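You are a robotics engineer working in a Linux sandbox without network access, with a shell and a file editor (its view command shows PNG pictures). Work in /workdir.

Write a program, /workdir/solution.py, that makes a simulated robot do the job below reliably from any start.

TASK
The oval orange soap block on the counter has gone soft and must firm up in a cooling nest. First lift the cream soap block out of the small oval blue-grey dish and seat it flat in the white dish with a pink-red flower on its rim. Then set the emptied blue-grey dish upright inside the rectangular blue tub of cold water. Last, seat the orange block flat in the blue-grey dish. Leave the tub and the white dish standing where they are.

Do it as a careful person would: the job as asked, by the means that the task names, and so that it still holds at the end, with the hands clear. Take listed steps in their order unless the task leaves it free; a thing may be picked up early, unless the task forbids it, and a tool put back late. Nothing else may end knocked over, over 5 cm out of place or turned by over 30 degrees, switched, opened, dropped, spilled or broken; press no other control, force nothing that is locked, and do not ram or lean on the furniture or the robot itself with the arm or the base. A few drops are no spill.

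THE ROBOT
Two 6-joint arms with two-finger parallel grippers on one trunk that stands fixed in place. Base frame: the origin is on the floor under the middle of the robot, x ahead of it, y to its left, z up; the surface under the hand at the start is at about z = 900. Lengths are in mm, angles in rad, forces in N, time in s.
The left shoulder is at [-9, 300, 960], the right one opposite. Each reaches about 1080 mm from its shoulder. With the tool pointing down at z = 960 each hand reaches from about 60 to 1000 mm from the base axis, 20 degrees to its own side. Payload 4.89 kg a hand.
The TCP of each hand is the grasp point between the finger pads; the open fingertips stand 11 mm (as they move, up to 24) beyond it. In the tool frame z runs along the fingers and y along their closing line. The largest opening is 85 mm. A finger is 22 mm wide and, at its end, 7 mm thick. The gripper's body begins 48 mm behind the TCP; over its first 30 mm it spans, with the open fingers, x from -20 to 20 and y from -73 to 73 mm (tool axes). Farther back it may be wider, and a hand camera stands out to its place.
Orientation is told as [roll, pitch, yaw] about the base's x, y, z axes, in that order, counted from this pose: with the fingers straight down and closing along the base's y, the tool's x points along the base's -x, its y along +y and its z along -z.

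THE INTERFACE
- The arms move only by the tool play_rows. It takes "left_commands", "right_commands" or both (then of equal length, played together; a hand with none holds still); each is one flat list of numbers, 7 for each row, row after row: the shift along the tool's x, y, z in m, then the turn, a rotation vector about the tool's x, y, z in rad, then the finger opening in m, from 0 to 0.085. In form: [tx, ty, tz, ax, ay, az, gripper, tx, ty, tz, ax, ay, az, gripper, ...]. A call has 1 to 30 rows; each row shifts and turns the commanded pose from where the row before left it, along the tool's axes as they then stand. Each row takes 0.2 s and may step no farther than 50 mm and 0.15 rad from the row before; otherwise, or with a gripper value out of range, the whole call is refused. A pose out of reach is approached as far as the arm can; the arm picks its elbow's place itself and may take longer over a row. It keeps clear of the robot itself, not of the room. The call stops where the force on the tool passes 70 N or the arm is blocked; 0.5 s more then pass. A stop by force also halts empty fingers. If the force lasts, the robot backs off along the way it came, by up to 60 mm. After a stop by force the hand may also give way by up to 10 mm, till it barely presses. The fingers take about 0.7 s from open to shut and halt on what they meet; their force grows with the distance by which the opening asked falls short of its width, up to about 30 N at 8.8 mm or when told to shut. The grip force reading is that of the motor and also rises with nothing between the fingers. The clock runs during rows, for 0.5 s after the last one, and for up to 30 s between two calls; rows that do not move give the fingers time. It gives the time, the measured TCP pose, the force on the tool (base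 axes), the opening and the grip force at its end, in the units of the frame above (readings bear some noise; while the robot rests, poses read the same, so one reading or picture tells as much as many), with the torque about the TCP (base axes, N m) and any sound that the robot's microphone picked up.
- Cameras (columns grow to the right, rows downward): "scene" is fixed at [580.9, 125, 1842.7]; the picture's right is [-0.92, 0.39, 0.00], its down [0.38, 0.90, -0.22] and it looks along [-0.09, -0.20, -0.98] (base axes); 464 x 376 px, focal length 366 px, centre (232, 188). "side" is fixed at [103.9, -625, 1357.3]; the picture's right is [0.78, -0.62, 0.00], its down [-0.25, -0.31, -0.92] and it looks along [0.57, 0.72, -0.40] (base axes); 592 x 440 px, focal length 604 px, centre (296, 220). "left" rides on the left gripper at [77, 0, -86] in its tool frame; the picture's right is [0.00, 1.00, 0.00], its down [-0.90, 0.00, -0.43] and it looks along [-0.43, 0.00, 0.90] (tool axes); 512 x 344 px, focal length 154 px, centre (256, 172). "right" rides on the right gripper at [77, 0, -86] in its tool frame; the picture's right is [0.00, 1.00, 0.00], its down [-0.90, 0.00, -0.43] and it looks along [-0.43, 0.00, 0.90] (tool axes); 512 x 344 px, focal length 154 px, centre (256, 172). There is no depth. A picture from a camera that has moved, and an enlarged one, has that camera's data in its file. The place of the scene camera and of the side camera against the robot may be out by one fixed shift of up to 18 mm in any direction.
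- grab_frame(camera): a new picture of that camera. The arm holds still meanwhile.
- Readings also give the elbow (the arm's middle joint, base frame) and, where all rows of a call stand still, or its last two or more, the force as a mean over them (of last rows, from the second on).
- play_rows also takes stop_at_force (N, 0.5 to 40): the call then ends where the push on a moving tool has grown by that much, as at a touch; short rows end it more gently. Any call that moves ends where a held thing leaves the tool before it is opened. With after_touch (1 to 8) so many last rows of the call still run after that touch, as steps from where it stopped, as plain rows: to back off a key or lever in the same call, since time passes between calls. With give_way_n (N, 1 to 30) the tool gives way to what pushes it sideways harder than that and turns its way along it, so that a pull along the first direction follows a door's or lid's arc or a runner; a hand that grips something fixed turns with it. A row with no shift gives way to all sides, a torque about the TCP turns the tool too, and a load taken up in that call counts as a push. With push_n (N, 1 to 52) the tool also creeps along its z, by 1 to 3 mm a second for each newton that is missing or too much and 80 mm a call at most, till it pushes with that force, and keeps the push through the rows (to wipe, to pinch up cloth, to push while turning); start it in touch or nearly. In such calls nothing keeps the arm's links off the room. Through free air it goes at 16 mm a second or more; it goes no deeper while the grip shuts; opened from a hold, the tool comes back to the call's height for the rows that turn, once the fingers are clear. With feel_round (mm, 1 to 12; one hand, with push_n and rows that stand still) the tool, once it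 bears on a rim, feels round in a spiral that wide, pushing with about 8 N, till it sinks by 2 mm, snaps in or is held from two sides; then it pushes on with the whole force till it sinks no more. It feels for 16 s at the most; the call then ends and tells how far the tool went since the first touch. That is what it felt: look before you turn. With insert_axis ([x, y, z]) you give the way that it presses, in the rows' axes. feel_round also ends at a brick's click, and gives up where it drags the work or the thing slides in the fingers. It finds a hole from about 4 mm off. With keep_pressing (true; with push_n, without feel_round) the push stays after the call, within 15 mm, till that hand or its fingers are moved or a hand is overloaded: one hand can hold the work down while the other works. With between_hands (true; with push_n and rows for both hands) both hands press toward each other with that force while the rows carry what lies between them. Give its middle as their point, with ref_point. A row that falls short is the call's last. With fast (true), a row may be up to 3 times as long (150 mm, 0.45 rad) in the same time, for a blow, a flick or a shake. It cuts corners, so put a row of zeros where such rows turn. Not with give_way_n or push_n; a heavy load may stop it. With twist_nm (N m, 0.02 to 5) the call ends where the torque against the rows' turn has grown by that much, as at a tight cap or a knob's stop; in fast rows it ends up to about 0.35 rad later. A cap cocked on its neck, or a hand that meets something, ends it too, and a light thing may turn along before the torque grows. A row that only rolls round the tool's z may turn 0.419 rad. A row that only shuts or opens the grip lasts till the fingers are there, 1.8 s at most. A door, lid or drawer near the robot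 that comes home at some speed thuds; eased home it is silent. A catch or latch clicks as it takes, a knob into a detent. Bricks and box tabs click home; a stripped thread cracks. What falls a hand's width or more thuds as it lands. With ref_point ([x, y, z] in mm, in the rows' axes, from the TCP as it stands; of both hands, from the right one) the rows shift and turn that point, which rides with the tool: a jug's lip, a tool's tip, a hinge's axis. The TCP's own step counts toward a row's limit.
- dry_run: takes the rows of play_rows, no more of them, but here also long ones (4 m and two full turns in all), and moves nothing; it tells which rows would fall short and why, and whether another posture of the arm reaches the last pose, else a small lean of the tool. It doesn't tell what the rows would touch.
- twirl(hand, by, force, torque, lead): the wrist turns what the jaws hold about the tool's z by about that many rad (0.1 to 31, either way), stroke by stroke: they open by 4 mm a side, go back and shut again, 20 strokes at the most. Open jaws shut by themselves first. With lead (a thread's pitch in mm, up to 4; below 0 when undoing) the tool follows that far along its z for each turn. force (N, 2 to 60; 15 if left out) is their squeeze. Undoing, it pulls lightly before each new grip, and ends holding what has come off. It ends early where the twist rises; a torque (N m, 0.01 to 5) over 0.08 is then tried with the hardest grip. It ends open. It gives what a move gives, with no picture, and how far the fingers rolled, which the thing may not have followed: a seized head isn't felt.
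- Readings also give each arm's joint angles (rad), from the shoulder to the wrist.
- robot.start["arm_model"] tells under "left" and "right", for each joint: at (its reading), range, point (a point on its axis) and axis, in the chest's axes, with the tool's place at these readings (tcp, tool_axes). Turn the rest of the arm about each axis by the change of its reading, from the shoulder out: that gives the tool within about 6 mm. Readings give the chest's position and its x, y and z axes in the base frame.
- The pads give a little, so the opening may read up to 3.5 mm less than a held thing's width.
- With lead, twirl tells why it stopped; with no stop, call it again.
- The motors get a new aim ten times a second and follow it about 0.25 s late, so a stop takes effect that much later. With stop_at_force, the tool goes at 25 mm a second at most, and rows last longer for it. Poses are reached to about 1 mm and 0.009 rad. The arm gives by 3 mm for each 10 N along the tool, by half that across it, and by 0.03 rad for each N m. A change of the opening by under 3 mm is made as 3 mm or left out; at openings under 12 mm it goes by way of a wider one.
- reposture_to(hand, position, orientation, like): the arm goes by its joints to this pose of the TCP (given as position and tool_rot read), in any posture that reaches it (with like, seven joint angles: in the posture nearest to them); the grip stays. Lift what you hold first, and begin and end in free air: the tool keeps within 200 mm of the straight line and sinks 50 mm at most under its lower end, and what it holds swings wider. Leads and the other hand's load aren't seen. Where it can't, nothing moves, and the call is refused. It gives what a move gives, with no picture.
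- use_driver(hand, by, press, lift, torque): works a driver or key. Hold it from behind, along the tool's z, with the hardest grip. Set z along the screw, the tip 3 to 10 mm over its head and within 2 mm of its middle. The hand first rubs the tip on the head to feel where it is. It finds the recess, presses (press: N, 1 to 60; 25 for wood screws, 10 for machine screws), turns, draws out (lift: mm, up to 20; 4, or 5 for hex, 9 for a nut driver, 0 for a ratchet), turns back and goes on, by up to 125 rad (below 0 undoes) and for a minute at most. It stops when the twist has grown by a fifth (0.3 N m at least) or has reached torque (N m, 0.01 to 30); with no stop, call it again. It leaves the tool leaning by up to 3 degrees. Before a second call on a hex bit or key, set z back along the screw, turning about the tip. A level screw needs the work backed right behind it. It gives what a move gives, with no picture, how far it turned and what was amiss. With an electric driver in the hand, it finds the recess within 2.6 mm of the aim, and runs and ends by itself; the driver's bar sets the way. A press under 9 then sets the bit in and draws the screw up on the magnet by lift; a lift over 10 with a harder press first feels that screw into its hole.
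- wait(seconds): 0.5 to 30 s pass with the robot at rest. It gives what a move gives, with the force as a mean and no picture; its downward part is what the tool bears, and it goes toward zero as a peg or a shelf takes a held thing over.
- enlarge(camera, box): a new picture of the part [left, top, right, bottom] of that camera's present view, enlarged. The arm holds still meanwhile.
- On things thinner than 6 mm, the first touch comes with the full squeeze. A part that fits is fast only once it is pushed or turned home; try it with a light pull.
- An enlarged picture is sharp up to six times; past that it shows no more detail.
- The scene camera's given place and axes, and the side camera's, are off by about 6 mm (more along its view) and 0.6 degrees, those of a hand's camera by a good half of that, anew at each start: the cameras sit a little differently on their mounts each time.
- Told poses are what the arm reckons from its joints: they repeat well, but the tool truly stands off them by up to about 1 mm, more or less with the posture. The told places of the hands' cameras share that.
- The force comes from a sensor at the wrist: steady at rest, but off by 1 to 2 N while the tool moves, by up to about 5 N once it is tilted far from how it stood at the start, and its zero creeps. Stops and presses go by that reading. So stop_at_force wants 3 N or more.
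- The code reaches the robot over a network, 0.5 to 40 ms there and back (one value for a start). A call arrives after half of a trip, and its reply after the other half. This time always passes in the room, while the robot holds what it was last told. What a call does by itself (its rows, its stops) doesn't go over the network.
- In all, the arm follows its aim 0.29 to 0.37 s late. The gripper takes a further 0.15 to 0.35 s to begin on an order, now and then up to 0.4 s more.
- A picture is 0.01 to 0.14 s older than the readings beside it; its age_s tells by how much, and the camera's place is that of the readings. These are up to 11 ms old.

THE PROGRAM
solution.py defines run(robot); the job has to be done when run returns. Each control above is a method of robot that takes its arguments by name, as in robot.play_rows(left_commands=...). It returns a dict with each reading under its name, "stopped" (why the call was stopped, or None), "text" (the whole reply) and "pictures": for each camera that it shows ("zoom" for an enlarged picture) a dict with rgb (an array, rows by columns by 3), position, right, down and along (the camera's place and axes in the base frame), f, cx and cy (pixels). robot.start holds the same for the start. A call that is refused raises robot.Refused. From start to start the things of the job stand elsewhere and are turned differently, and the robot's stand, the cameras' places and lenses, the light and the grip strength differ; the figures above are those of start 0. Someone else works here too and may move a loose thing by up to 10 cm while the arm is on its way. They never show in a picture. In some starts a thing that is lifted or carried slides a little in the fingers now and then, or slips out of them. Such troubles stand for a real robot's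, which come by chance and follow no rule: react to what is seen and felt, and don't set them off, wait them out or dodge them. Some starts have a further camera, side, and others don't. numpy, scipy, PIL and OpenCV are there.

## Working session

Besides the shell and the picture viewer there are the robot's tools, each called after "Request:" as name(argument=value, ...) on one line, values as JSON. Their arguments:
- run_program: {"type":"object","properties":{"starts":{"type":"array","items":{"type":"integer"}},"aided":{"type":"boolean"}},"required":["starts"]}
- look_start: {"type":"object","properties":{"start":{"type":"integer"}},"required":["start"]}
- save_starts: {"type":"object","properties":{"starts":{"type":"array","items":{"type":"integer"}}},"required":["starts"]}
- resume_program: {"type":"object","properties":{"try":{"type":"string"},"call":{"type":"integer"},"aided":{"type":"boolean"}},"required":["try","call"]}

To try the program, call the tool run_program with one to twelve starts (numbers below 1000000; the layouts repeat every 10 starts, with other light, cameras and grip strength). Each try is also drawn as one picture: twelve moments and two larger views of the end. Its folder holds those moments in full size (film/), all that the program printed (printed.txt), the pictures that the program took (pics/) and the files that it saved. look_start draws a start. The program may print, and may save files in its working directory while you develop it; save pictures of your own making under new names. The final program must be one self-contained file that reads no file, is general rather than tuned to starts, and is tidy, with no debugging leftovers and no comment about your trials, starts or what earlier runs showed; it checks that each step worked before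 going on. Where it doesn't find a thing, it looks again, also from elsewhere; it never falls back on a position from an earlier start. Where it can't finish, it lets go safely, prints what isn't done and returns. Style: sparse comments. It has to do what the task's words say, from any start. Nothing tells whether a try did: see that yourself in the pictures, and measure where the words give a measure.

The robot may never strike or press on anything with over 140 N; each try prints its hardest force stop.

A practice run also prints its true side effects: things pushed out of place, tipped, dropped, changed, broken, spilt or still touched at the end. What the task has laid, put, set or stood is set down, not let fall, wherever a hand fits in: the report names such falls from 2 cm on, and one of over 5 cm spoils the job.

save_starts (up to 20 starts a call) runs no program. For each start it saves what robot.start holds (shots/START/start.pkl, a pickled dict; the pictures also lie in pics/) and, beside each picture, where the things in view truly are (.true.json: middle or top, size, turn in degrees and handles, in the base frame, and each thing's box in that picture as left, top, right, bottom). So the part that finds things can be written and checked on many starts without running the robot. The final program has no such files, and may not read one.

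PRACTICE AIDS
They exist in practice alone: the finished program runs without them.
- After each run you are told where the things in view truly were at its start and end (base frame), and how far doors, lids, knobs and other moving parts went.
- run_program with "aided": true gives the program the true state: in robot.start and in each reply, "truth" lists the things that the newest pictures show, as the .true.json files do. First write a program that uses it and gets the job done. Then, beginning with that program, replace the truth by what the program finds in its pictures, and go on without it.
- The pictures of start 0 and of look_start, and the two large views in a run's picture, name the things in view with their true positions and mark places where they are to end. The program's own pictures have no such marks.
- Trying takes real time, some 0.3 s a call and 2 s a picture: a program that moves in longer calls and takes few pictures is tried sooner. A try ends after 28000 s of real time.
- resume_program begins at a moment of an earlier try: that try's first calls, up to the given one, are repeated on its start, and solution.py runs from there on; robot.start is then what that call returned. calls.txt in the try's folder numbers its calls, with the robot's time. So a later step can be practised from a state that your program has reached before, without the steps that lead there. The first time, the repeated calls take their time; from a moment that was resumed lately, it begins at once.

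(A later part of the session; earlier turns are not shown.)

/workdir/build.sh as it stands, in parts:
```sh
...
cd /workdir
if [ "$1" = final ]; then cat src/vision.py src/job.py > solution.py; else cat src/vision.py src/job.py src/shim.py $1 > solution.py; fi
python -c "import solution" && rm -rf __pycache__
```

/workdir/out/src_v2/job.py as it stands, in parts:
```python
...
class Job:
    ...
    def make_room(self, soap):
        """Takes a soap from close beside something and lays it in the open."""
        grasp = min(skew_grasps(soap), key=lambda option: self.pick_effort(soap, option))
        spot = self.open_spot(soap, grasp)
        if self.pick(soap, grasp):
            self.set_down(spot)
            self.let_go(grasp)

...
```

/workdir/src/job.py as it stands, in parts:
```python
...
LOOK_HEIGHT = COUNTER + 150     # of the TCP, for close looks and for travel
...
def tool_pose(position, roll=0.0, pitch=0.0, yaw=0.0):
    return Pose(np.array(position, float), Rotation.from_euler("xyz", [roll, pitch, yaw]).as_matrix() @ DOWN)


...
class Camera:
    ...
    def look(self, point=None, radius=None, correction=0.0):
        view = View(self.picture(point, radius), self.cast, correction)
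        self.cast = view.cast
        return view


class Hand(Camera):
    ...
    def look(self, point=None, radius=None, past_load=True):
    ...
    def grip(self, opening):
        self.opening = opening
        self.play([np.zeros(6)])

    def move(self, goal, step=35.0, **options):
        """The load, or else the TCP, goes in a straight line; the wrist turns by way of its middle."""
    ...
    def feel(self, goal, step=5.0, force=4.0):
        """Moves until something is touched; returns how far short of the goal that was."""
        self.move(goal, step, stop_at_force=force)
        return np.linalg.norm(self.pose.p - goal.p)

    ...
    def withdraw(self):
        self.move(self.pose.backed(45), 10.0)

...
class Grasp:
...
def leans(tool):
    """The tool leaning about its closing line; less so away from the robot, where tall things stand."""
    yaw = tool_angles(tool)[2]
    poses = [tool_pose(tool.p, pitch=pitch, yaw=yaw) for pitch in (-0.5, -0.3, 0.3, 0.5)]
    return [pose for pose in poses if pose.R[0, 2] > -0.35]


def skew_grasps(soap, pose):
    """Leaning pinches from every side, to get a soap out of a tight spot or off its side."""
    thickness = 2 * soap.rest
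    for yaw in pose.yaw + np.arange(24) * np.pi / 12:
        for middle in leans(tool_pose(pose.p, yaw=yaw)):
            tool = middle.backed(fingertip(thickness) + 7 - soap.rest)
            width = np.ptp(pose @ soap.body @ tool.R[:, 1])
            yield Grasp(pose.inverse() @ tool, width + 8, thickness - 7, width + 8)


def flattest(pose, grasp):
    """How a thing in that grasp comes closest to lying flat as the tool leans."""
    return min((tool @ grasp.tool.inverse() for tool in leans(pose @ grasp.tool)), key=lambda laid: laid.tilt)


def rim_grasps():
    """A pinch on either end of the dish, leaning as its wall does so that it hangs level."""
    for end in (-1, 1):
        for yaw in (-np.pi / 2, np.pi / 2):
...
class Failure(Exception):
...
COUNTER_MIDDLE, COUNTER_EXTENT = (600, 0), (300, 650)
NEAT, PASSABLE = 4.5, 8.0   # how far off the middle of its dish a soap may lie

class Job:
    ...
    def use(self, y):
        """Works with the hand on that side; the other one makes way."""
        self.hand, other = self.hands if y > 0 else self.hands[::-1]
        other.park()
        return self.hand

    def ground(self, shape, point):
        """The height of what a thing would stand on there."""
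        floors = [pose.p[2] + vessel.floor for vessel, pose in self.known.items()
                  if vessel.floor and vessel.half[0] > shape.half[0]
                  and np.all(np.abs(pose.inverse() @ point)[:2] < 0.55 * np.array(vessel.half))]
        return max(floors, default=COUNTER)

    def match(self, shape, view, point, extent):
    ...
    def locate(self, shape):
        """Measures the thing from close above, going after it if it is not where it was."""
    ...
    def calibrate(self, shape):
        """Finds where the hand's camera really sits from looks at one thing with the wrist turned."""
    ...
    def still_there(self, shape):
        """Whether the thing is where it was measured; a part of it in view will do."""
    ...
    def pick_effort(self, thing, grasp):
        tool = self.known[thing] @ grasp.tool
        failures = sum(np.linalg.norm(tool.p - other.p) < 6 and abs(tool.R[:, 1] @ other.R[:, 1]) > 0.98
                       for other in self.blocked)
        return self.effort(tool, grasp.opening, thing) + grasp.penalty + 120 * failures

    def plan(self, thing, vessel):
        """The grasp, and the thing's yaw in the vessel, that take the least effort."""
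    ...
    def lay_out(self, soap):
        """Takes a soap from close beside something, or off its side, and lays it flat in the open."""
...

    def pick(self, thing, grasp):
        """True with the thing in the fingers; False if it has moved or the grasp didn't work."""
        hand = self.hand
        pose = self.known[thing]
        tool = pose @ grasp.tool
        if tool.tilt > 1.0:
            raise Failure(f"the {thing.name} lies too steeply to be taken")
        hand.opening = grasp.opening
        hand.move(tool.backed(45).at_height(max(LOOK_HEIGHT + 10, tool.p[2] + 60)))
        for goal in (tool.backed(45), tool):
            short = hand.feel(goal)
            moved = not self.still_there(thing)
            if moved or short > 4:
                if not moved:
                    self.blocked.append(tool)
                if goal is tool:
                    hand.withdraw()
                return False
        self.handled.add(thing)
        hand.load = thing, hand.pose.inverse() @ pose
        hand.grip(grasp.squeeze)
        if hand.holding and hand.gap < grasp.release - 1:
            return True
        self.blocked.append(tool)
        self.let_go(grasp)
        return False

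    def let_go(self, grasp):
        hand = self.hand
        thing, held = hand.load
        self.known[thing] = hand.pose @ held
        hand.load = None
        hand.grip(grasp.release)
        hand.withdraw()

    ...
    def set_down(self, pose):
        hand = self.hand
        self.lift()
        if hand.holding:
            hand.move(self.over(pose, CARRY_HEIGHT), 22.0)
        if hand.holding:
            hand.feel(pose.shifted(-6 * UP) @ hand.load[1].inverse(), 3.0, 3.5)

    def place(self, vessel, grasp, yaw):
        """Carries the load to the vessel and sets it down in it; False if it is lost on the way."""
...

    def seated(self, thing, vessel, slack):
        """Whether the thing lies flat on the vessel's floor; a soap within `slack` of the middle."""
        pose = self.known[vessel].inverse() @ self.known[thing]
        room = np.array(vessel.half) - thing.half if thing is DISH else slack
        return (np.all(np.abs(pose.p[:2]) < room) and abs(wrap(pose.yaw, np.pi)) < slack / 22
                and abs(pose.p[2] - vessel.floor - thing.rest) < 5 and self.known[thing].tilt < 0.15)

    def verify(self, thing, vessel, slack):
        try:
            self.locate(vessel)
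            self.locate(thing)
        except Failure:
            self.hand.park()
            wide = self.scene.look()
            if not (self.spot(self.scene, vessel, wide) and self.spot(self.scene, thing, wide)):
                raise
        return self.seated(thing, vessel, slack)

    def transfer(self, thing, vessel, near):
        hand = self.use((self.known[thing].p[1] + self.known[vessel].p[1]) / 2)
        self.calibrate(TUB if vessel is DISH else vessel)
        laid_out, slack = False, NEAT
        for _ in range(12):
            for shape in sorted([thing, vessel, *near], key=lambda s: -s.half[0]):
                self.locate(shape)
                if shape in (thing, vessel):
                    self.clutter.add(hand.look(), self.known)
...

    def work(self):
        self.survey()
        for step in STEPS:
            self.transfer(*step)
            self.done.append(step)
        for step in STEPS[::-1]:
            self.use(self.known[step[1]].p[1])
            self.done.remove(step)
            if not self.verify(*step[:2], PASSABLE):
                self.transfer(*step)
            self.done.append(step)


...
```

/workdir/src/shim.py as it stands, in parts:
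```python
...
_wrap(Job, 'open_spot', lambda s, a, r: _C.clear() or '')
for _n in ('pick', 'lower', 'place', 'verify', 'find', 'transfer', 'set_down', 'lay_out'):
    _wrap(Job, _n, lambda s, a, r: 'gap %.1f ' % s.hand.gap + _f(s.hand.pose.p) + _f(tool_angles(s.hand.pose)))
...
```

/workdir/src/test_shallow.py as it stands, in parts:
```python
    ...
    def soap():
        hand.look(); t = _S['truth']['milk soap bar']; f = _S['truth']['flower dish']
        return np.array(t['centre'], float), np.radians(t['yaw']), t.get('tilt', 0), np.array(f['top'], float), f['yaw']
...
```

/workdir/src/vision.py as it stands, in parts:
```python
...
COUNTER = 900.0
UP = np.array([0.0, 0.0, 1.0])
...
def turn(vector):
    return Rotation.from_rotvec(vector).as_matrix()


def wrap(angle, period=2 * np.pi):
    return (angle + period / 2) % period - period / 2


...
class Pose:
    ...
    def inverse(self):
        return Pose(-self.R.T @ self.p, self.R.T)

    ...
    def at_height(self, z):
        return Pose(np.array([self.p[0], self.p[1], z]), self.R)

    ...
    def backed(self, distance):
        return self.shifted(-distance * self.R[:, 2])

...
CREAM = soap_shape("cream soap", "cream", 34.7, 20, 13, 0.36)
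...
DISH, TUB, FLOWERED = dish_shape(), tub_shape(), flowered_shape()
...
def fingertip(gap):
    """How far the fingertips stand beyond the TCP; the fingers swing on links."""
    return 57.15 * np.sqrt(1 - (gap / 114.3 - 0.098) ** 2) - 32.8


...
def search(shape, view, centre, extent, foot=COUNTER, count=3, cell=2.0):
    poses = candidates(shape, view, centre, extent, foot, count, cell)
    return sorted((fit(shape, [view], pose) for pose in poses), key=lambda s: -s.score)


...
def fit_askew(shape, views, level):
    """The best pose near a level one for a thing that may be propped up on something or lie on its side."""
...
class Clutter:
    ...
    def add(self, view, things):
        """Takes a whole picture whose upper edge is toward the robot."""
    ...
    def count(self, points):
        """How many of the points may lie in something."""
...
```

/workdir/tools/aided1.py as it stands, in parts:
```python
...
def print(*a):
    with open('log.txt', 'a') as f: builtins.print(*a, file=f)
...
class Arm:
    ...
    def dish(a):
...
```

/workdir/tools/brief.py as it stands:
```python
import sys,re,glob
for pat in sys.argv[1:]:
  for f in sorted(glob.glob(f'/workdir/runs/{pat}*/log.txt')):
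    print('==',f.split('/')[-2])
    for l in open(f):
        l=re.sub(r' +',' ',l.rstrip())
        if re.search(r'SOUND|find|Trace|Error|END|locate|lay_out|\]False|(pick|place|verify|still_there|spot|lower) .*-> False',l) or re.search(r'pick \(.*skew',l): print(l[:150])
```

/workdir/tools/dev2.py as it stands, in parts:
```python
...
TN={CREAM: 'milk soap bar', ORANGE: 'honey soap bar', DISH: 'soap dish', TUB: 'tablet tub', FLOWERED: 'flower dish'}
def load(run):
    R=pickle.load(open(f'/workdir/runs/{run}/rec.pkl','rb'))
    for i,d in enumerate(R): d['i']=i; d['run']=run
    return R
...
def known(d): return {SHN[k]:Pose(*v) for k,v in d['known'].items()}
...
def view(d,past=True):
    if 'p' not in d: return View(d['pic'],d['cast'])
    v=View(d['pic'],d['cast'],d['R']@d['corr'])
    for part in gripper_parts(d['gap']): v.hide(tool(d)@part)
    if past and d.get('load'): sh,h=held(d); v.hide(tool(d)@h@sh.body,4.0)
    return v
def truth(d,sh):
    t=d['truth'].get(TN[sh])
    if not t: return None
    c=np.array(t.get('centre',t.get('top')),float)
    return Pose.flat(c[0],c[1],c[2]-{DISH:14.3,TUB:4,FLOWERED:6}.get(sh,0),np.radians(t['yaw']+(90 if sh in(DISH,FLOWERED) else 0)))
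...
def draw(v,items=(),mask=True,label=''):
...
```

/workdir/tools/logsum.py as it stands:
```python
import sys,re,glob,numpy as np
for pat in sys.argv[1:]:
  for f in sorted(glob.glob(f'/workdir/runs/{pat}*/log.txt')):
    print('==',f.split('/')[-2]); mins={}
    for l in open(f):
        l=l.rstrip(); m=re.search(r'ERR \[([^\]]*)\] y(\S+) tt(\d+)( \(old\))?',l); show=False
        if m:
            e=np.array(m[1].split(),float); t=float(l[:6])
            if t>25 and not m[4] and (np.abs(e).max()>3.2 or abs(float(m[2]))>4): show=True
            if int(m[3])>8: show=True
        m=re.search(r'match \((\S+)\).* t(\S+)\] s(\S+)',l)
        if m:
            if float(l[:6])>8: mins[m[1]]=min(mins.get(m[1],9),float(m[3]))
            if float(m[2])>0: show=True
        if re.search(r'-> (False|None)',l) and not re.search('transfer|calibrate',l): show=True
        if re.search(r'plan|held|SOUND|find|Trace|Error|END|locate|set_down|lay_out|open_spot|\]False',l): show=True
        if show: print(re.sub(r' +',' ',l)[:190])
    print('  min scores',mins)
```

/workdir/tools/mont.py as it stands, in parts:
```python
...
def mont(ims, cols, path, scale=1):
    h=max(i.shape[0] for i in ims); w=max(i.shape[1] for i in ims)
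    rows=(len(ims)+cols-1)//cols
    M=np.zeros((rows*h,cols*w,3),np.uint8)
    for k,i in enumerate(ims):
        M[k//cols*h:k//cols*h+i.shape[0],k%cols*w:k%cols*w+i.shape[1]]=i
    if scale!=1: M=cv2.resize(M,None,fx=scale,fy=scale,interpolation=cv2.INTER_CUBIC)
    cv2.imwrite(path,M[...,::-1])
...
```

Request:
resume_program(try="018_start41", call=51, aided=true)

```text
start 41: the program ran to its end; ended at 87 s after 34 calls; force stops 0; side effects: none; picture: runs/019_start41/film.png
truly, at the start (base frame, mm): milk soap bar middle [530.0, 120.0, 929.0], turned 178.0 degrees; flower dish top [451.0, 261.0, 906.0], turned -29.0 degrees; soap dish middle [530.0, 120.0, 914.0], turned 90.0 degrees; tablet tub top [511.0, -135.0, 904.0], turned -175.0 degrees; honey soap bar middle [590.0, -262.0, 915.0], turned 128.0 degrees; grey dish top [530.0, 120.0, 916.0], turned 90.0 degrees; laundry tablet tub middle [511.0, -135.0, 925.0], turned -175.0 degrees; flowered soap dish middle [451.0, 261.0, 912.0], turned -29.0 degrees; clothes peg jaw middle [467.0, -348.0, 905.0], turned to -0.0 degrees (shut 0.0, open 11.0); clothes peg middle [472.0, -352.0, 905.0], turned -130.0 degrees; heated roller middle [629.0, -360.0, 929.0], turned -90.0 degrees; make-up sponge middle [519.0, 420.0, 914.0]; heated roller middle [752.0, -229.0, 973.0], turned -90.0 degrees; heated roller middle [752.0, -283.0, 973.0], turned -90.0 degrees; roller heater lid middle [778.0, -310.0, 1007.0], turned to -0.0 degrees (shut 0.0, open 100.0); clothes peg middle [502.0, -449.0, 905.0], turned -70.0 degrees
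truly, at the end (base frame, mm): milk soap bar middle [442.0, 272.0, 919.0], turned -122.0 degrees; flower dish top [451.0, 261.0, 906.0], turned -29.0 degrees; soap dish middle [530.0, 120.0, 914.0], turned 90.0 degrees; tablet tub top [511.0, -135.0, 904.0], turned -175.0 degrees; honey soap bar middle [590.0, -262.0, 915.0], turned 128.0 degrees; grey dish top [530.0, 120.0, 916.0], turned 90.0 degrees; flowered soap dish middle [451.0, 261.0, 912.0], turned -29.0 degrees; make-up sponge middle [519.0, 420.0, 914.0]; clothes peg jaw middle [467.0, -348.0, 905.0], turned to -0.0 degrees (shut 0.0, open 11.0); clothes peg middle [472.0, -352.0, 905.0], turned -130.0 degrees; clothes peg jaw middle [496.0, -451.0, 905.0], turned to -0.0 degrees (shut 0.0, open 11.0); clothes peg middle [502.0, -449.0, 905.0], turned -70.0 degrees; face powder compact lid middle [599.0, 540.0, 915.0], turned to -0.0 degrees (shut 0.0, open 150.0); face powder compact middle [599.0, 540.0, 905.0], turned -78.0 degrees; heated roller middle [629.0, -360.0, 929.0], turned -90.0 degrees; make-up mirror switch middle [773.0, 310.0, 925.0], turned to -7.0 degrees (shut -7.0, open 7.0)
truly, parts that move: clothes peg jaw turns from 0 (shut) to 11 (open) degrees: -0 at the start, -0 to -0 on the way, -0 at the end; roller heater lid turns from 0 (shut) to 100 (open) degrees: -0 at the start, -0 to -0 on the way, -0 at the end; make-up mirror head turns from -35 (shut) to 35 (open) degrees: 0 at the start, 0 to 0 on the way, 0 at the end; clothes peg jaw turns from 0 (shut) to 11 (open) degrees: -0 at the start, -0 to -0 on the way, -0 at the end; clothes peg jaw turns from 0 (shut) to 11 (open) degrees: -0 at the start, -0 to -0 on the way, -0 at the end; roller heater switch turns from -7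 (shut) to 7 (open) degrees: -7 at the start, -7 to -7 on the way, -7 at the end; face powder compact lid turns from 0 (shut) to 150 (open) degrees: -0 at the start, -0 to -0 on the way, -0 at the end; make-up mirror switch turns from -7 (shut) to 7 (open) degrees: -7 at the start, -7 to -7 on the way, -7 at the end
down tcp [441.6 274.1 948.2] gap 48.4 F [0.4, 0.6, 0.1] grip 0.1 [array([441., 274., 919.]), np.float64(-2.1), np.int64(180), array([451., 261., 906.]), np.float64(-29.0)]
grip tcp [441.6 273.7 949.6] gap 32.3 F [0.4, 0.2, 5.3] grip 17.3 [array([442., 273., 919.]), np.float64(-2.1), np.int64(180), array([451., 261., 906.]), np.float64(-29.0)]
lift tcp [441.6 273.7 967.5] gap 25.6 F [0.7, 0.2, -0.3] grip 0.1 [array([442., 273., 919.]), np.float64(-2.1), np.int64(180), array([451., 261., 906.]), np.float64(-29.0)]
lift tcp [ 440.9  273.8 1007.7] gap 25.6 F [-0.4, 0.0, -0.3] grip 0.2 [array([442., 273., 919.]), np.float64(-2.1), np.int64(180), array([451., 261., 906.]), np.float64(-29.0)]
down tcp [441.6 273.6 955.1] gap 26.7 F [0.0, 0.1, 0.5] grip 3.2 [array([442., 273., 919.]), np.float64(-2.1), np.int64(180), array([451., 261., 906.]), np.float64(-29.0)]
end tcp [ 441.4  273.6 1000.6] gap 48.4 F [0.1, 0.1, -0.7] grip 0.0 [array([442., 273., 919.]), np.float64(-2.1), np.int64(180), array([451., 261., 906.]), np.float64(-29.0)]
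down tcp [441.9 273.3 949.6] gap 48.4 F [-0.2, -0.2, 0.5] grip 0.0 [array([442., 273., 919.]), np.float64(-2.1), np.int64(180), array([451., 261., 906.]), np.float64(-29.0)]
grip tcp [442.  273.2 949.8] gap 32.1 F [-0.2, 0.0, 0.6] grip 17.9 [array([442., 272., 919.]), np.float64(-2.1), np.int64(180), array([451., 261., 906.]), np.float64(-29.0)]
lift tcp [441.7 273.2 968.7] gap 20.9 F [0.5, 0.0, -0.8] grip 0.1 [array([442., 272., 919.]), np.float64(-2.1), np.int64(180), array([451., 261., 906.]), np.float64(-29.0)]
lift tcp [ 441.5  273.  1008.9] gap 25.6 F [0.8, -0.1, -0.5] grip 0.0 [array([442., 272., 919.]), np.float64(-2.1), np.int64(180), array([451., 261., 906.]), np.float64(-29.0)]
down tcp [442.2 272.9 954.8] gap 27.2 F [-0.1, -0.2, 0.0] grip 3.4 [array([442., 272., 919.]), np.float64(-2.1), np.int64(180), array([451., 261., 906.]), np.float64(-29.0)]
end tcp [ 441.8  273.  1000.5] gap 47.6 F [0.3, -0.1, -0.2] grip 0.1 [array([442., 272., 919.]), np.float64(-2.1), np.int64(180), array([451., 261., 906.]), np.float64(-29.0)]
```

```bash
cd /workdir && python - <<'E'
def sub(path, old, new):
    s=open(path).read(); assert s.count(old)==1,(path,old[:50],s.count(old)); open(path,'w').write(s.replace(old,new))
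J='src/job.py'
sub(J,'''    thickness = 2 * soap.rest
    for yaw in pose.yaw + np.arange(24) * np.pi / 12:
        for middle in leans(tool_pose(pose.p, yaw=yaw)):
            tool = middle.backed(fingertip(thickness) + 7 - soap.rest)
            width = np.ptp(pose @ soap.body @ tool.R[:, 1])
            yield Grasp(pose.inverse() @ tool, width + 8, thickness - 7, width + 8)
''','''    for yaw in pose.yaw + np.arange(24) * np.pi / 12:
        for middle in leans(tool_pose(pose.p, yaw=yaw)):
            width = np.ptp(pose @ soap.body @ middle.R[:, 1])
            tool = middle.backed(fingertip(width - 6) + 6 - soap.rest)
            yield Grasp(pose.inverse() @ tool, width + 8, 2 * soap.rest - 7, width + 8)


def cages(soap, pose, floor, turned):
    """Loose holds on the top of a soap, with the fingertips above the rim of its dish."""
    gap = 1.76 * (soap.half[0] if turned else soap.half[1])
    for yaw in pose.yaw + turned + np.array([0, np.pi]):
        tool = tool_pose([*pose.p[:2], floor + 2 * soap.rest - 7 + fingertip(gap)], yaw=yaw)
        opening = np.ptp(pose @ soap.body @ tool.R[:, 1]) + 4
        yield Grasp(pose.inverse() @ tool, opening, gap, opening)
''')
sub(J,'''    def ground(self, shape, point):
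        """The height of what a thing would stand on there."""
        floors = [pose.p[2] + vessel.floor for vessel, pose in self.known.items()
                  if vessel.floor and vessel.half[0] > shape.half[0]
                  and np.all(np.abs(pose.inverse() @ point)[:2] < 0.55 * np.array(vessel.half))]
        return max(floors, default=COUNTER)
''','''    def holder(self, shape, point):
        """The vessel that a thing would lie in there, if any."""
        for vessel in (DISH, FLOWERED, TUB):
            if vessel in self.known and vessel.half[0] > shape.half[0]:
                if np.all(np.abs(self.known[vessel].inverse() @ point)[:2] < 0.55 * np.array(vessel.half)):
                    return vessel
        return None

    def ground(self, shape, point):
        vessel = self.holder(shape, point)
        return self.known[vessel].p[2] + vessel.floor if vessel else COUNTER
''')
s=open(J).read()
a=s.index('    def pick(self'); b=s.index('    def let_go')
s=s[:a]+'''    def nudge(self, soap, vessel):
        """Slides a soap to the middle of the dish it lies in, crosswise and then lengthwise."""
        hand = self.hand
        middle = self.known[vessel]
        for turned in (0, np.pi / 2):
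            pose = self.locate(soap)
            goal = Pose(np.r_[middle.p[:2], pose.p[2]], turn(UP * wrap(middle.yaw - pose.yaw, np.pi)) @ pose.R)
            cage = min(cages(soap, pose, middle.p[2] + vessel.floor, turned),
                       key=lambda c: sum(self.effort(end @ c.tool, c.opening, soap) for end in (pose, goal)))
            if self.reach(soap, cage):
                hand.grip(cage.squeeze)
                hand.feel(goal @ cage.tool)
                hand.grip(cage.release)
                hand.withdraw()
                self.known[soap] = goal

    def reach(self, thing, grasp):
        """Brings the open fingers round the thing; False if it has moved or something is in the way."""
        hand = self.hand
        tool = self.known[thing] @ grasp.tool
        if tool.tilt > 1.0:
            raise Failure(f"the {thing.name} lies too steeply to be taken")
        hand.opening = grasp.opening
        hand.move(tool.backed(45).at_height(max(LOOK_HEIGHT + 10, tool.p[2] + 60)))
        for goal in (tool.backed(45), tool):
            short = hand.feel(goal)
            moved = not self.still_there(thing)
            if moved or short > 4:
                if not moved:
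                    self.blocked.append(tool)
                if goal is tool:
                    hand.withdraw()
                return False
        self.handled.add(thing)
        return True

    def pick(self, thing, grasp):
        hand = self.hand
        if not self.reach(thing, grasp):
            return False
        hand.load = thing, hand.pose.inverse() @ self.known[thing]
        hand.grip(grasp.squeeze)
        if hand.holding and hand.gap < grasp.release - 1:
            return True
        self.blocked.append(hand.pose)
        self.let_go(grasp)
        return False

'''+s[b:]
a=s.index('    def seated('); b=s.index('    def verify')
s=s[:a]+'''    def centred(self, thing, vessel, slack):
        """Whether the thing lies along the vessel; a soap within `slack` of its middle."""
        pose = self.known[vessel].inverse() @ self.known[thing]
        room = np.array(vessel.half) - thing.half if thing is DISH else slack
        return np.all(np.abs(pose.p[:2]) < room) and abs(wrap(pose.yaw, np.pi)) < slack / 22

    def seated(self, thing, vessel, slack):
        height = self.known[thing].p[2] - thing.rest - self.known[vessel].p[2] - vessel.floor
        return self.centred(thing, vessel, slack) and abs(height) < 5 and self.known[thing].tilt < 0.15

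'''+s[b:]
a=s.index('    def transfer('); b=s.index('    def work')
s=s[:a]+'''    def make_room(self, soap, effort, last):
        """Shifts a soap that cannot be taken as it lies, by another means than `last`; tells by which, if any."""
        pose = self.known[soap]
        vessel = self.holder(soap, pose.p)
        if vessel in (DISH, FLOWERED) and not self.centred(soap, vessel, PASSABLE) and last != "nudge":
            self.nudge(soap, vessel)
            return "nudge"
        if pose.tilt > 0.7 or (effort > 110 and last != "lay out"):
            self.lay_out(soap)
            return "lay out"
        return None

    def transfer(self, thing, vessel, near):
        hand = self.use((self.known[thing].p[1] + self.known[vessel].p[1]) / 2)
        self.calibrate(TUB if vessel is DISH else vessel)
        shifted, slack = None, NEAT
        for _ in range(12):
            for shape in sorted([thing, vessel, *near], key=lambda s: -s.half[0]):
                self.locate(shape)
                if shape in (thing, vessel):
                    self.clutter.add(hand.look(), self.known)
            start = self.known[thing]
            grasp, yaw = self.plan(thing, vessel)
            effort = self.pick_effort(thing, grasp)
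            if effort > 20 and self.seated(thing, vessel, PASSABLE):
                return      # in place already, with little room to take it up again
            shifted = thing is not DISH and self.make_room(thing, effort, shifted)
            if shifted or not self.pick(thing, grasp):
                continue
            try:
                placed = self.place(vessel, grasp, yaw)
            except Exception:
                self.set_down(start)
                raise
            finally:
                self.let_go(grasp)
            if placed:
                if self.verify(thing, vessel, slack):
                    return
                slack = min(slack + 1.5, PASSABLE)
        if not self.verify(thing, vessel, ANYWHERE):
            raise Failure(f"the {thing.name} could not be seated in the {vessel.name}")

'''+s[b:]
open(J,'w').write(s)
sub(J,'''NEAT, PASSABLE = 4.5, 8.0   # how far off the middle of its dish a soap may lie''','''NEAT, PASSABLE, ANYWHERE = 4.5, 8.0, 35.0   # how far off the middle of its dish a soap may lie''')
sub('src/shim.py',"'set_down', 'lay_out')","'set_down', 'lay_out', 'nudge', 'reach')")
sub('tools/brief.py',"locate|lay_out|","locate|lay_out|nudge|")
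sub('tools/brief.py',"(pick|place|","(reach|pick|place|")
sub('tools/logsum.py',"set_down|lay_out|","set_down|lay_out|nudge|")
E
./build.sh src/stage_drop.py
```

```text
(no output)
```

Request:
run_program(starts=[41,45], aided=true)

```text
start 41: the program ran to its end; ended at 216 s after 178 calls; force stops 0; side effects: none; picture: runs/020_start41/film.png
truly, at the start (base frame, mm): milk soap bar middle [530.0, 120.0, 929.0], turned 178.0 degrees; flower dish top [451.0, 261.0, 906.0], turned -29.0 degrees; soap dish middle [530.0, 120.0, 914.0], turned 90.0 degrees; tablet tub top [511.0, -135.0, 904.0], turned -175.0 degrees; honey soap bar middle [590.0, -262.0, 915.0], turned 128.0 degrees; grey dish top [530.0, 120.0, 916.0], turned 90.0 degrees; laundry tablet tub middle [511.0, -135.0, 925.0], turned -175.0 degrees; flowered soap dish middle [451.0, 261.0, 912.0], turned -29.0 degrees; clothes peg jaw middle [467.0, -348.0, 905.0], turned to -0.0 degrees (shut 0.0, open 11.0); clothes peg middle [472.0, -352.0, 905.0], turned -130.0 degrees; heated roller middle [629.0, -360.0, 929.0], turned -90.0 degrees; make-up sponge middle [519.0, 420.0, 914.0]; heated roller middle [752.0, -229.0, 973.0], turned -90.0 degrees; heated roller middle [752.0, -283.0, 973.0], turned -90.0 degrees; roller heater lid middle [778.0, -310.0, 1007.0], turned to -0.0 degrees (shut 0.0, open 100.0); clothes peg middle [502.0, -449.0, 905.0], turned -70.0 degrees
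truly, at the end (base frame, mm): milk soap bar middle [452.0, 261.0, 924.0], turned -116.0 degrees; flower dish top [450.0, 261.0, 906.0], turned -30.0 degrees; soap dish middle [530.0, 120.0, 914.0], turned 90.0 degrees; tablet tub top [511.0, -135.0, 904.0], turned -175.0 degrees; honey soap bar middle [590.0, -262.0, 915.0], turned 128.0 degrees; grey dish top [530.0, 120.0, 916.0], turned 90.0 degrees; clothes peg jaw middle [467.0, -348.0, 905.0], turned to -0.0 degrees (shut 0.0, open 11.0); clothes peg middle [472.0, -352.0, 905.0], turned -130.0 degrees; make-up sponge middle [519.0, 420.0, 914.0]; clothes peg jaw middle [496.0, -451.0, 905.0], turned to -0.0 degrees (shut 0.0, open 11.0); clothes peg middle [502.0, -449.0, 905.0], turned -70.0 degrees; flowered soap dish middle [450.0, 261.0, 912.0], turned -30.0 degrees; heated roller middle [629.0, -360.0, 929.0], turned -90.0 degrees; face powder compact lid middle [599.0, 540.0, 915.0], turned to -0.0 degrees (shut 0.0, open 150.0); face powder compact middle [599.0, 540.0, 905.0], turned -78.0 degrees; laundry tablet tub middle [511.0, -135.0, 925.0], turned -175.0 degrees
truly, parts that move: clothes peg jaw turns from 0 (shut) to 11 (open) degrees: -0 at the start, -0 to -0 on the way, -0 at the end; roller heater lid turns from 0 (shut) to 100 (open) degrees: -0 at the start, -0 to -0 on the way, -0 at the end; make-up mirror head turns from -35 (shut) to 35 (open) degrees: 0 at the start, 0 to 0 on the way, 0 at the end; clothes peg jaw turns from 0 (shut) to 11 (open) degrees: -0 at the start, -0 to -0 on the way, -0 at the end; clothes peg jaw turns from 0 (shut) to 11 (open) degrees: -0 at the start, -0 to -0 on the way, -0 at the end; roller heater switch turns from -7 (shut) to 7 (open) degrees: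 -7 at the start, -7 to -7 on the way, -7 at the end; face powder compact lid turns from 0 (shut) to 150 (open) degrees: -0 at the start, -0 to -0 on the way, -0 at the end; make-up mirror switch turns from -7 (shut) to 7 (open) degrees: -7 at the start, -7 to -7 on the way, -7 at the end
Stopped: the cream soap does not go into the flowered dish
NOT done: cream soap into the flowered dish
NOT done: blue-grey dish into the blue tub
NOT done: orange soap into the blue-grey dish

start 45: the program ran to its end; ended at 325 s after 257 calls; force stops 0; side effects: none; picture: runs/020_start45/film.png
truly, at the start (base frame, mm): milk soap bar middle [480.0, 20.0, 929.0], turned 178.0 degrees; flower dish top [563.0, 210.0, 906.0], turned -61.0 degrees; soap dish middle [480.0, 20.0, 914.0], turned 90.0 degrees; tablet tub top [438.0, -140.0, 904.0], turned -87.0 degrees; honey soap bar middle [505.0, -403.0, 915.0], turned -105.0 degrees; grey dish top [480.0, 20.0, 916.0], turned 90.0 degrees; laundry tablet tub middle [438.0, -140.0, 925.0], turned -87.0 degrees; heated roller middle [702.0, -329.0, 973.0], turned -90.0 degrees; heated roller middle [702.0, -383.0, 973.0], turned -90.0 degrees; roller heater lid middle [728.0, -410.0, 1007.0], turned to -0.0 degrees (shut 0.0, open 100.0); straightener top arm middle [673.0, -90.0, 945.0], turned to 9.0 degrees (shut 0.0, open 9.0); make-up mirror head middle [769.0, 210.0, 1150.0], turned to 0.0 degrees (shut -35.0, open 35.0); heated roller middle [756.0, -329.0, 973.0], turned -90.0 degrees; heated roller middle [579.0, -460.0, 929.0], turned -90.0 degrees; flowered soap dish middle [563.0, 210.0, 912.0], turned -61.0 degrees; heated roller middle [702.0, -437.0, 973.0], turned -90.0 degrees
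truly, at the end (base frame, mm): milk soap bar middle [564.0, 208.0, 919.0], turned -152.0 degrees; flower dish top [564.0, 209.0, 906.0], turned -64.0 degrees; soap dish middle [438.0, -146.0, 918.0], turned 7.0 degrees; tablet tub top [438.0, -140.0, 904.0], turned -87.0 degrees; honey soap bar middle [437.0, -145.0, 935.0], turned -83.0 degrees; grey dish top [438.0, -146.0, 920.0], turned 7.0 degrees; make-up sponge middle [469.0, 320.0, 914.0]; clothes peg jaw middle [417.0, -448.0, 905.0], turned to -0.0 degrees (shut 0.0, open 11.0); clothes peg middle [422.0, -452.0, 905.0], turned -130.0 degrees; face powder compact lid middle [549.0, 440.0, 915.0], turned to -0.0 degrees (shut 0.0, open 150.0); heated roller middle [579.0, -460.0, 929.0], turned -90.0 degrees; face powder compact middle [549.0, 440.0, 905.0], turned -78.0 degrees; mask spatula middle [448.0, 520.0, 902.0], turned -85.0 degrees; clothes peg middle [452.0, -549.0, 905.0], turned -70.0 degrees; clothes peg jaw middle [446.0, -551.0, 905.0], turned to -0.0 degrees (shut 0.0, open 11.0); mixing cup middle [469.0, 590.0, 935.0], turned -90.0 degrees
truly, parts that move: roller heater lid turns from 0 (shut) to 100 (open) degrees: -0 at the start, -0 to -0 on the way, -0 at the end; straightener top arm turns from 0 (shut) to 9 (open) degrees: 9 at the start, 9 to 9 on the way, 9 at the end; make-up mirror head turns from -35 (shut) to 35 (open) degrees: 0 at the start, 0 to 0 on the way, 0 at the end; make-up mirror switch turns from -7 (shut) to 7 (open) degrees: -7 at the start, -7 to -7 on the way, -7 at the end; face powder compact lid turns from 0 (shut) to 150 (open) degrees: -0 at the start, -0 to -0 on the way, -0 at the end; clothes peg jaw turns from 0 (shut) to 11 (open) degrees: -0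 at the start, -0 to -0 on the way, -0 at the end; clothes peg jaw turns from 0 (shut) to 11 (open) degrees: -0 at the start, -0 to -0 on the way, -0 at the end; clothes peg jaw turns from 0 (shut) to 11 (open) degrees: -0 at the start, -0 to -0 on the way, -0 at the end
Done: cream soap into the flowered dish
Done: blue-grey dish into the blue tub
Done: orange soap into the blue-grey dish
```

```bash
cd /workdir && python tools/brief.py 020
```

```text
== 020_start41
 44.0 SOUND staged drop cream soap 25
 44.0 #19 place (flowered G0) -> False gap 32.8 [ 461.6 238.9 1013.5][ 0. -0. 1.1]
 57.1 #25 locate (cream) -> [448.6 267.3 926.5 y5.5 t59.5] ERR [-1.4 0.3 2.5] y-0.5 tt61
 63.3 #28 locate (cream) -> [448.9 267.2 925.7 y5.5 t58.7] ERR [-1.1 0.2 1.7] y-0.5 tt61
 97.0 #33 nudge (cream flowered) -> None gap 74.1 [449.1 262.2 988.7][-0. -0. -0.5]
 111.1 #39 still_there (cream) -> False known ERR [ 3.3 7.4 -4.9] y2.1 tt61
 111.1 #39 reach (cream G0) -> False gap 48.0 [450.2 262.2 977.1][ 0. -0. 1.1]
 111.1 #39 pick (cream G0) -> False gap 48.0 [450.2 262.2 977.1][ 0. -0. 1.1]
 133.6 #46 pick (cream G0) -> False gap 44.8 [450.1 261.8 977.3][-0. 0. 1.1]
 162.6 #58 lower (flowered) -> False gap 69.2 [451. 260.1 927.7][ 0. 0.2 -0.5]
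 171.4 #63 lower (flowered) -> False gap 69.2 [451.5 260.2 928.1][ 0. 0.2 -0.5]
 181.1 #68 lower (flowered) -> False gap 69.2 [451.5 259.8 928.3][ 0. 0.2 -0.5]
 191.0 #73 lower (flowered) -> False gap 69.2 [451.6 260.3 928.1][ 0. 0.2 -0.5]
 200.8 #78 lower (flowered) -> False gap 69.2 [451.6 260.5 928.1][ 0. 0.2 -0.5]
 215.9 END cpu 16
== 020_start45
 43.4 SOUND staged drop cream soap 52
 43.4 #19 place (flowered G0) -> False gap 33.3 [ 542.3 162.9 1012.9][-0. -0. 0.5]
 60.1 #26 still_there (cream) -> False known ERR [ 0.5 -1.2 -0.2] y-0.3 tt0
 60.1 #26 reach (cream G3) -> False gap 77.2 [499.8 139.9 964.3][0. 0. 1.]
 60.1 #26 pick (cream G3) -> False gap 77.2 [499.8 139.9 964.3][0. 0. 1.]
 164.3 #66 place (blue-grey G3) -> False gap 57.5 [ 506. -403.6 978.7][-0. -0. -0.3]
 197.9 SOUND staged drop orange soap 33
 197.9 #74 place (blue-grey G0) -> False gap 32.3 [ 447.5 -180. 1015.1][ 0. 0. -1.5]
 208.9 #81 locate (orange) -> [445.7 -164.9 938.9 y40.5 t64.0] ERR [0.7 0.1 0.9] y-0.5 tt65
 230.1 #85 locate (orange) -> [443.5 -158.2 939.2 y92.0 t61.9] ERR [ 0.5 -0.2 1.2] y-3.0 tt65
 243.8 #87 nudge (orange blue-grey) -> None gap 68.0 [ 436.5 -145.9 1007.7][0. 0. 0.1]
 249.8 #92 locate (orange) -> [435.9 -145.5 939.3 y96.1 t63.6] ERR [-0.1 -0.5 1.3] y-2.9 tt65
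 263.7 #95 pick (orange Gskew) -> True gap 63.6 [ 438.7 -145.2 949.6][-0. 0.3 0.1]
 277.0 #95 lay_out (orange) -> None gap 72.4 [ 469. -297.3 971.3][-0. -0.5 0.1]
 325.0 END cpu 27
```

```bash
cd /workdir && grep -E "STOP|plan|match \(cream|check_load|still_there \(cream|nudge|pick " runs/020_start41/log.txt | awk '$1>50 && $1<175' | sed 's/  */ /g; s/stopped in row//' | cut -c1-130; python - <<'E'
import sys; sys.path.insert(0,'/workdir/tools')
from dev2 import *
R=load('020_start41'); ims=[]
for d in R[24:60]:
    if d['tag'].endswith('locate:cream') and d['zoom']:
        v=view(d); tp=truth(d,CREAM); lv=search(CREAM,v,tp.p[:2],(40,40),906)[0]; ak=fit_askew(CREAM,[v],lv.pose)
        print(d['i'],'tt',d['truth'][TN[CREAM]].get('tilt'),'level e%.2f c%.2f s%.2f'%(lv.edge,lv.colour,lv.score),'askew e%.2f c%.2f s%.2f t%d'%(ak.edge,ak.colour,ak.score,np.degrees(ak.pose.tilt)),(ak.pose.p-tp.p).round(1))
        if d['i']>30 and len(ims)<4: ims.append(cv2.resize(draw(v,[(CREAM,lv.pose,(255,0,0)),(CREAM,ak.pose,(0,255,0))],mask=False,label='#%d'%d['i']),(500,400)))
mont(ims,4,'/workdir/out/m.png',0.8)
E
```

```text
 53.0 #23 match (cream) -> [448.8 266.4 923.9 y0.9 t72.9] s0.39 e0.53 c0.74 v1.00 ERR [-1.2 -0.6 -0.1] y-5.1 tt61
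 54.2 #24 match (cream) -> [447.6 267.2 930.2 y5.6 t62.4] s0.43 e0.57 c0.75 v1.00 ERR [-2.4 0.2 6.2] y-0.4 tt61
 57.1 #26 plan (cream flowered) -> (G3 0.0) pick [105, 93, 589, 92] put [5, 4, 267, 0, 4, 5, 0, 267]
 60.4 #27 match (cream) -> [447.5 267.1 931.1 y5.6 t63.7] s0.44 e0.58 c0.75 v1.00 ERR [-2.5 0.1 7.1] y-0.4 tt61
 69.9 #29 still_there (cream) -> True known ERR [-1.1 0.2 1.7] y-0.5 tt61
 72.7 #30 still_there (cream) -> True known ERR [-1.1 0.2 1.7] y-0.5 tt61
 82.9 #31 match (cream) -> [452.3 264.5 919.0 y49.6 t0.0] s0.38 e0.55 c0.69 v1.00 ERR [ 3.3 0.5 -5. ] y-3.4 tt61
 89.0 #32 still_there (cream) -> True known ERR [ 3.3 0.5 -5. ] y-3.4 tt61
 91.6 #33 still_there (cream) -> True known ERR [ 3.3 0.5 -5. ] y-3.4 tt61
 97.0 #33 nudge (cream flowered) -> None gap 74.1 [449.1 262.2 988.7][-0. -0. -0.5]
 104.0 #37 match (cream) -> [450.0 262.2 919.0 y61.7 t0.0] s0.40 e0.57 c0.70 v1.00 ERR [ 3. 0.2 -5. ] y-2.3 tt61
 104.0 #38 plan (cream flowered) -> (G0 3.1) pick [3, 281, 4, 0] put [5, 4, 266, 0, 4, 5, 0, 266]
 111.1 #39 still_there (cream) -> False known ERR [ 3.3 7.4 -4.9] y2.1 tt61
 111.1 #39 pick (cream G0) -> False gap 48.0 [450.2 262.2 977.1][ 0. -0. 1.1]
 119.1 #43 match (cream) -> [450.1 262.1 919.0 y62.1 t0.0] s0.40 e0.58 c0.70 v1.00 ERR [ 3.1 0.1 -5. ] y-1.9 tt61
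 119.1 #44 plan (cream flowered) -> (G0 3.1) pick [3, 284, 4, 0] put [5, 4, 266, 0, 4, 5, 0, 266]
 126.2 #45 still_there (cream) -> True known ERR [ 3.1 0.1 -5. ] y-1.9 tt61
 129.0 #46 still_there (cream) -> True known ERR [ 3.1 0.1 -5. ] y-1.9 tt61
 133.6 #46 pick (cream G0) -> False gap 44.8 [450.1 261.8 977.3][-0. 0. 1.1]
 141.3 #50 match (cream) -> [452.7 260.3 919.0 y60.2 t0.0] s0.49 e0.58 c0.85 v1.00 ERR [ 2.7 0.3 -5. ] y-1.8 tt61
 141.3 #51 plan (cream flowered) -> (G3 0.0) pick [5, 268, 6, 0] put [3, 4, 266, 0, 4, 3, 0, 266]
 147.9 #52 still_there (cream) -> True known ERR [ 2.7 0.3 -5. ] y-1.8 tt61
 150.5 #53 still_there (cream) -> True known ERR [ 2.7 0.3 -5. ] y-1.8 tt61
 152.6 #53 pick (cream G3) -> True gap 69.2 [452.4 259.3 926.4][ 0. -0. -0.5]
 154.7 #54 check_load () -> True gap 69.2 [450.4 261.2 1001.6 y60.9 t10.0]ERR [0.4 0.2 0.6] y-1.1 tt67
 156.0 #55 check_load () -> True gap 69.2 [449.0 261.1 998.6 y59.9 t0.3]ERR [0. 0.1 0.6] y-1.1 tt57
 159.1 #57 check_load () -> True gap 69.2 [448.8 261.1 950.7 y60.0 t0.3]ERR [-0.2 0.1 0.7] y-1.0 tt58
 162.6 STOP  4 (left hand): the force left [451.0, 260.1, 927.7] [1.0, 0.1, 0.2]
 164.7 #59 check_load () -> True gap 69.2 [448.6 261.3 997.9 y59.9 t0.3]ERR [-0.4 0.3 0.9] y-4.1 tt58
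 164.7 #60 check_load () -> True gap 69.2 [448.6 261.3 997.9 y59.9 t0.3]ERR [-0.4 0.3 0.9] y-4.1 tt58
 168.0 #62 check_load () -> True gap 69.2 [449.3 262.4 951.3 y60.3 t0.1]ERR [0.3 0.4 1.3] y-3.7 tt58
 171.4 STOP  4 (left hand): the force left [451.5, 260.2, 928.1] [0.1, 0.3, 0.8]
 173.5 #64 check_load () -> True gap 69.2 [448.6 261.7 998.6 y60.3 t0.1]ERR [-0.4 -0.3 1.6] y-3.7 tt58
 174.6 #65 check_load () -> True gap 69.2 [449.3 261.3 998.0 y59.8 t0.1]ERR [-0.7 0.3 1. ] y-4.2 tt58
24 tt 61 level e0.38 c0.66 s0.25 askew e0.58 c0.75 s0.43 t63 [-2.7  0.2  7.2]
25 tt 61 level e0.54 c0.75 s0.40 askew e0.61 c0.80 s0.48 t63 [-1.9  1.1  4.8]
27 tt 61 level e0.39 c0.65 s0.25 askew e0.58 c0.75 s0.44 t63 [-2.5  0.1  7.1]
28 tt 61 level e0.55 c0.75 s0.41 askew e0.61 c0.79 s0.48 t62 [-1.8  1.1  4.3]
31 tt 61 level e0.56 c0.69 s0.38 askew e0.59 c0.65 s0.39 t59 [-0.7  0.5  4.2]
37 tt 61 level e0.57 c0.70 s0.40 askew e0.61 c0.69 s0.42 t57 [0.  0.6 2.3]
43 tt 61 level e0.58 c0.70 s0.40 askew e0.60 c0.70 s0.42 t57 [-0.1  0.7  2.7]
50 tt 61 level e0.58 c0.85 s0.49 askew e0.62 c0.84 s0.52 t57 [-0.3  0.7  2.2]
```

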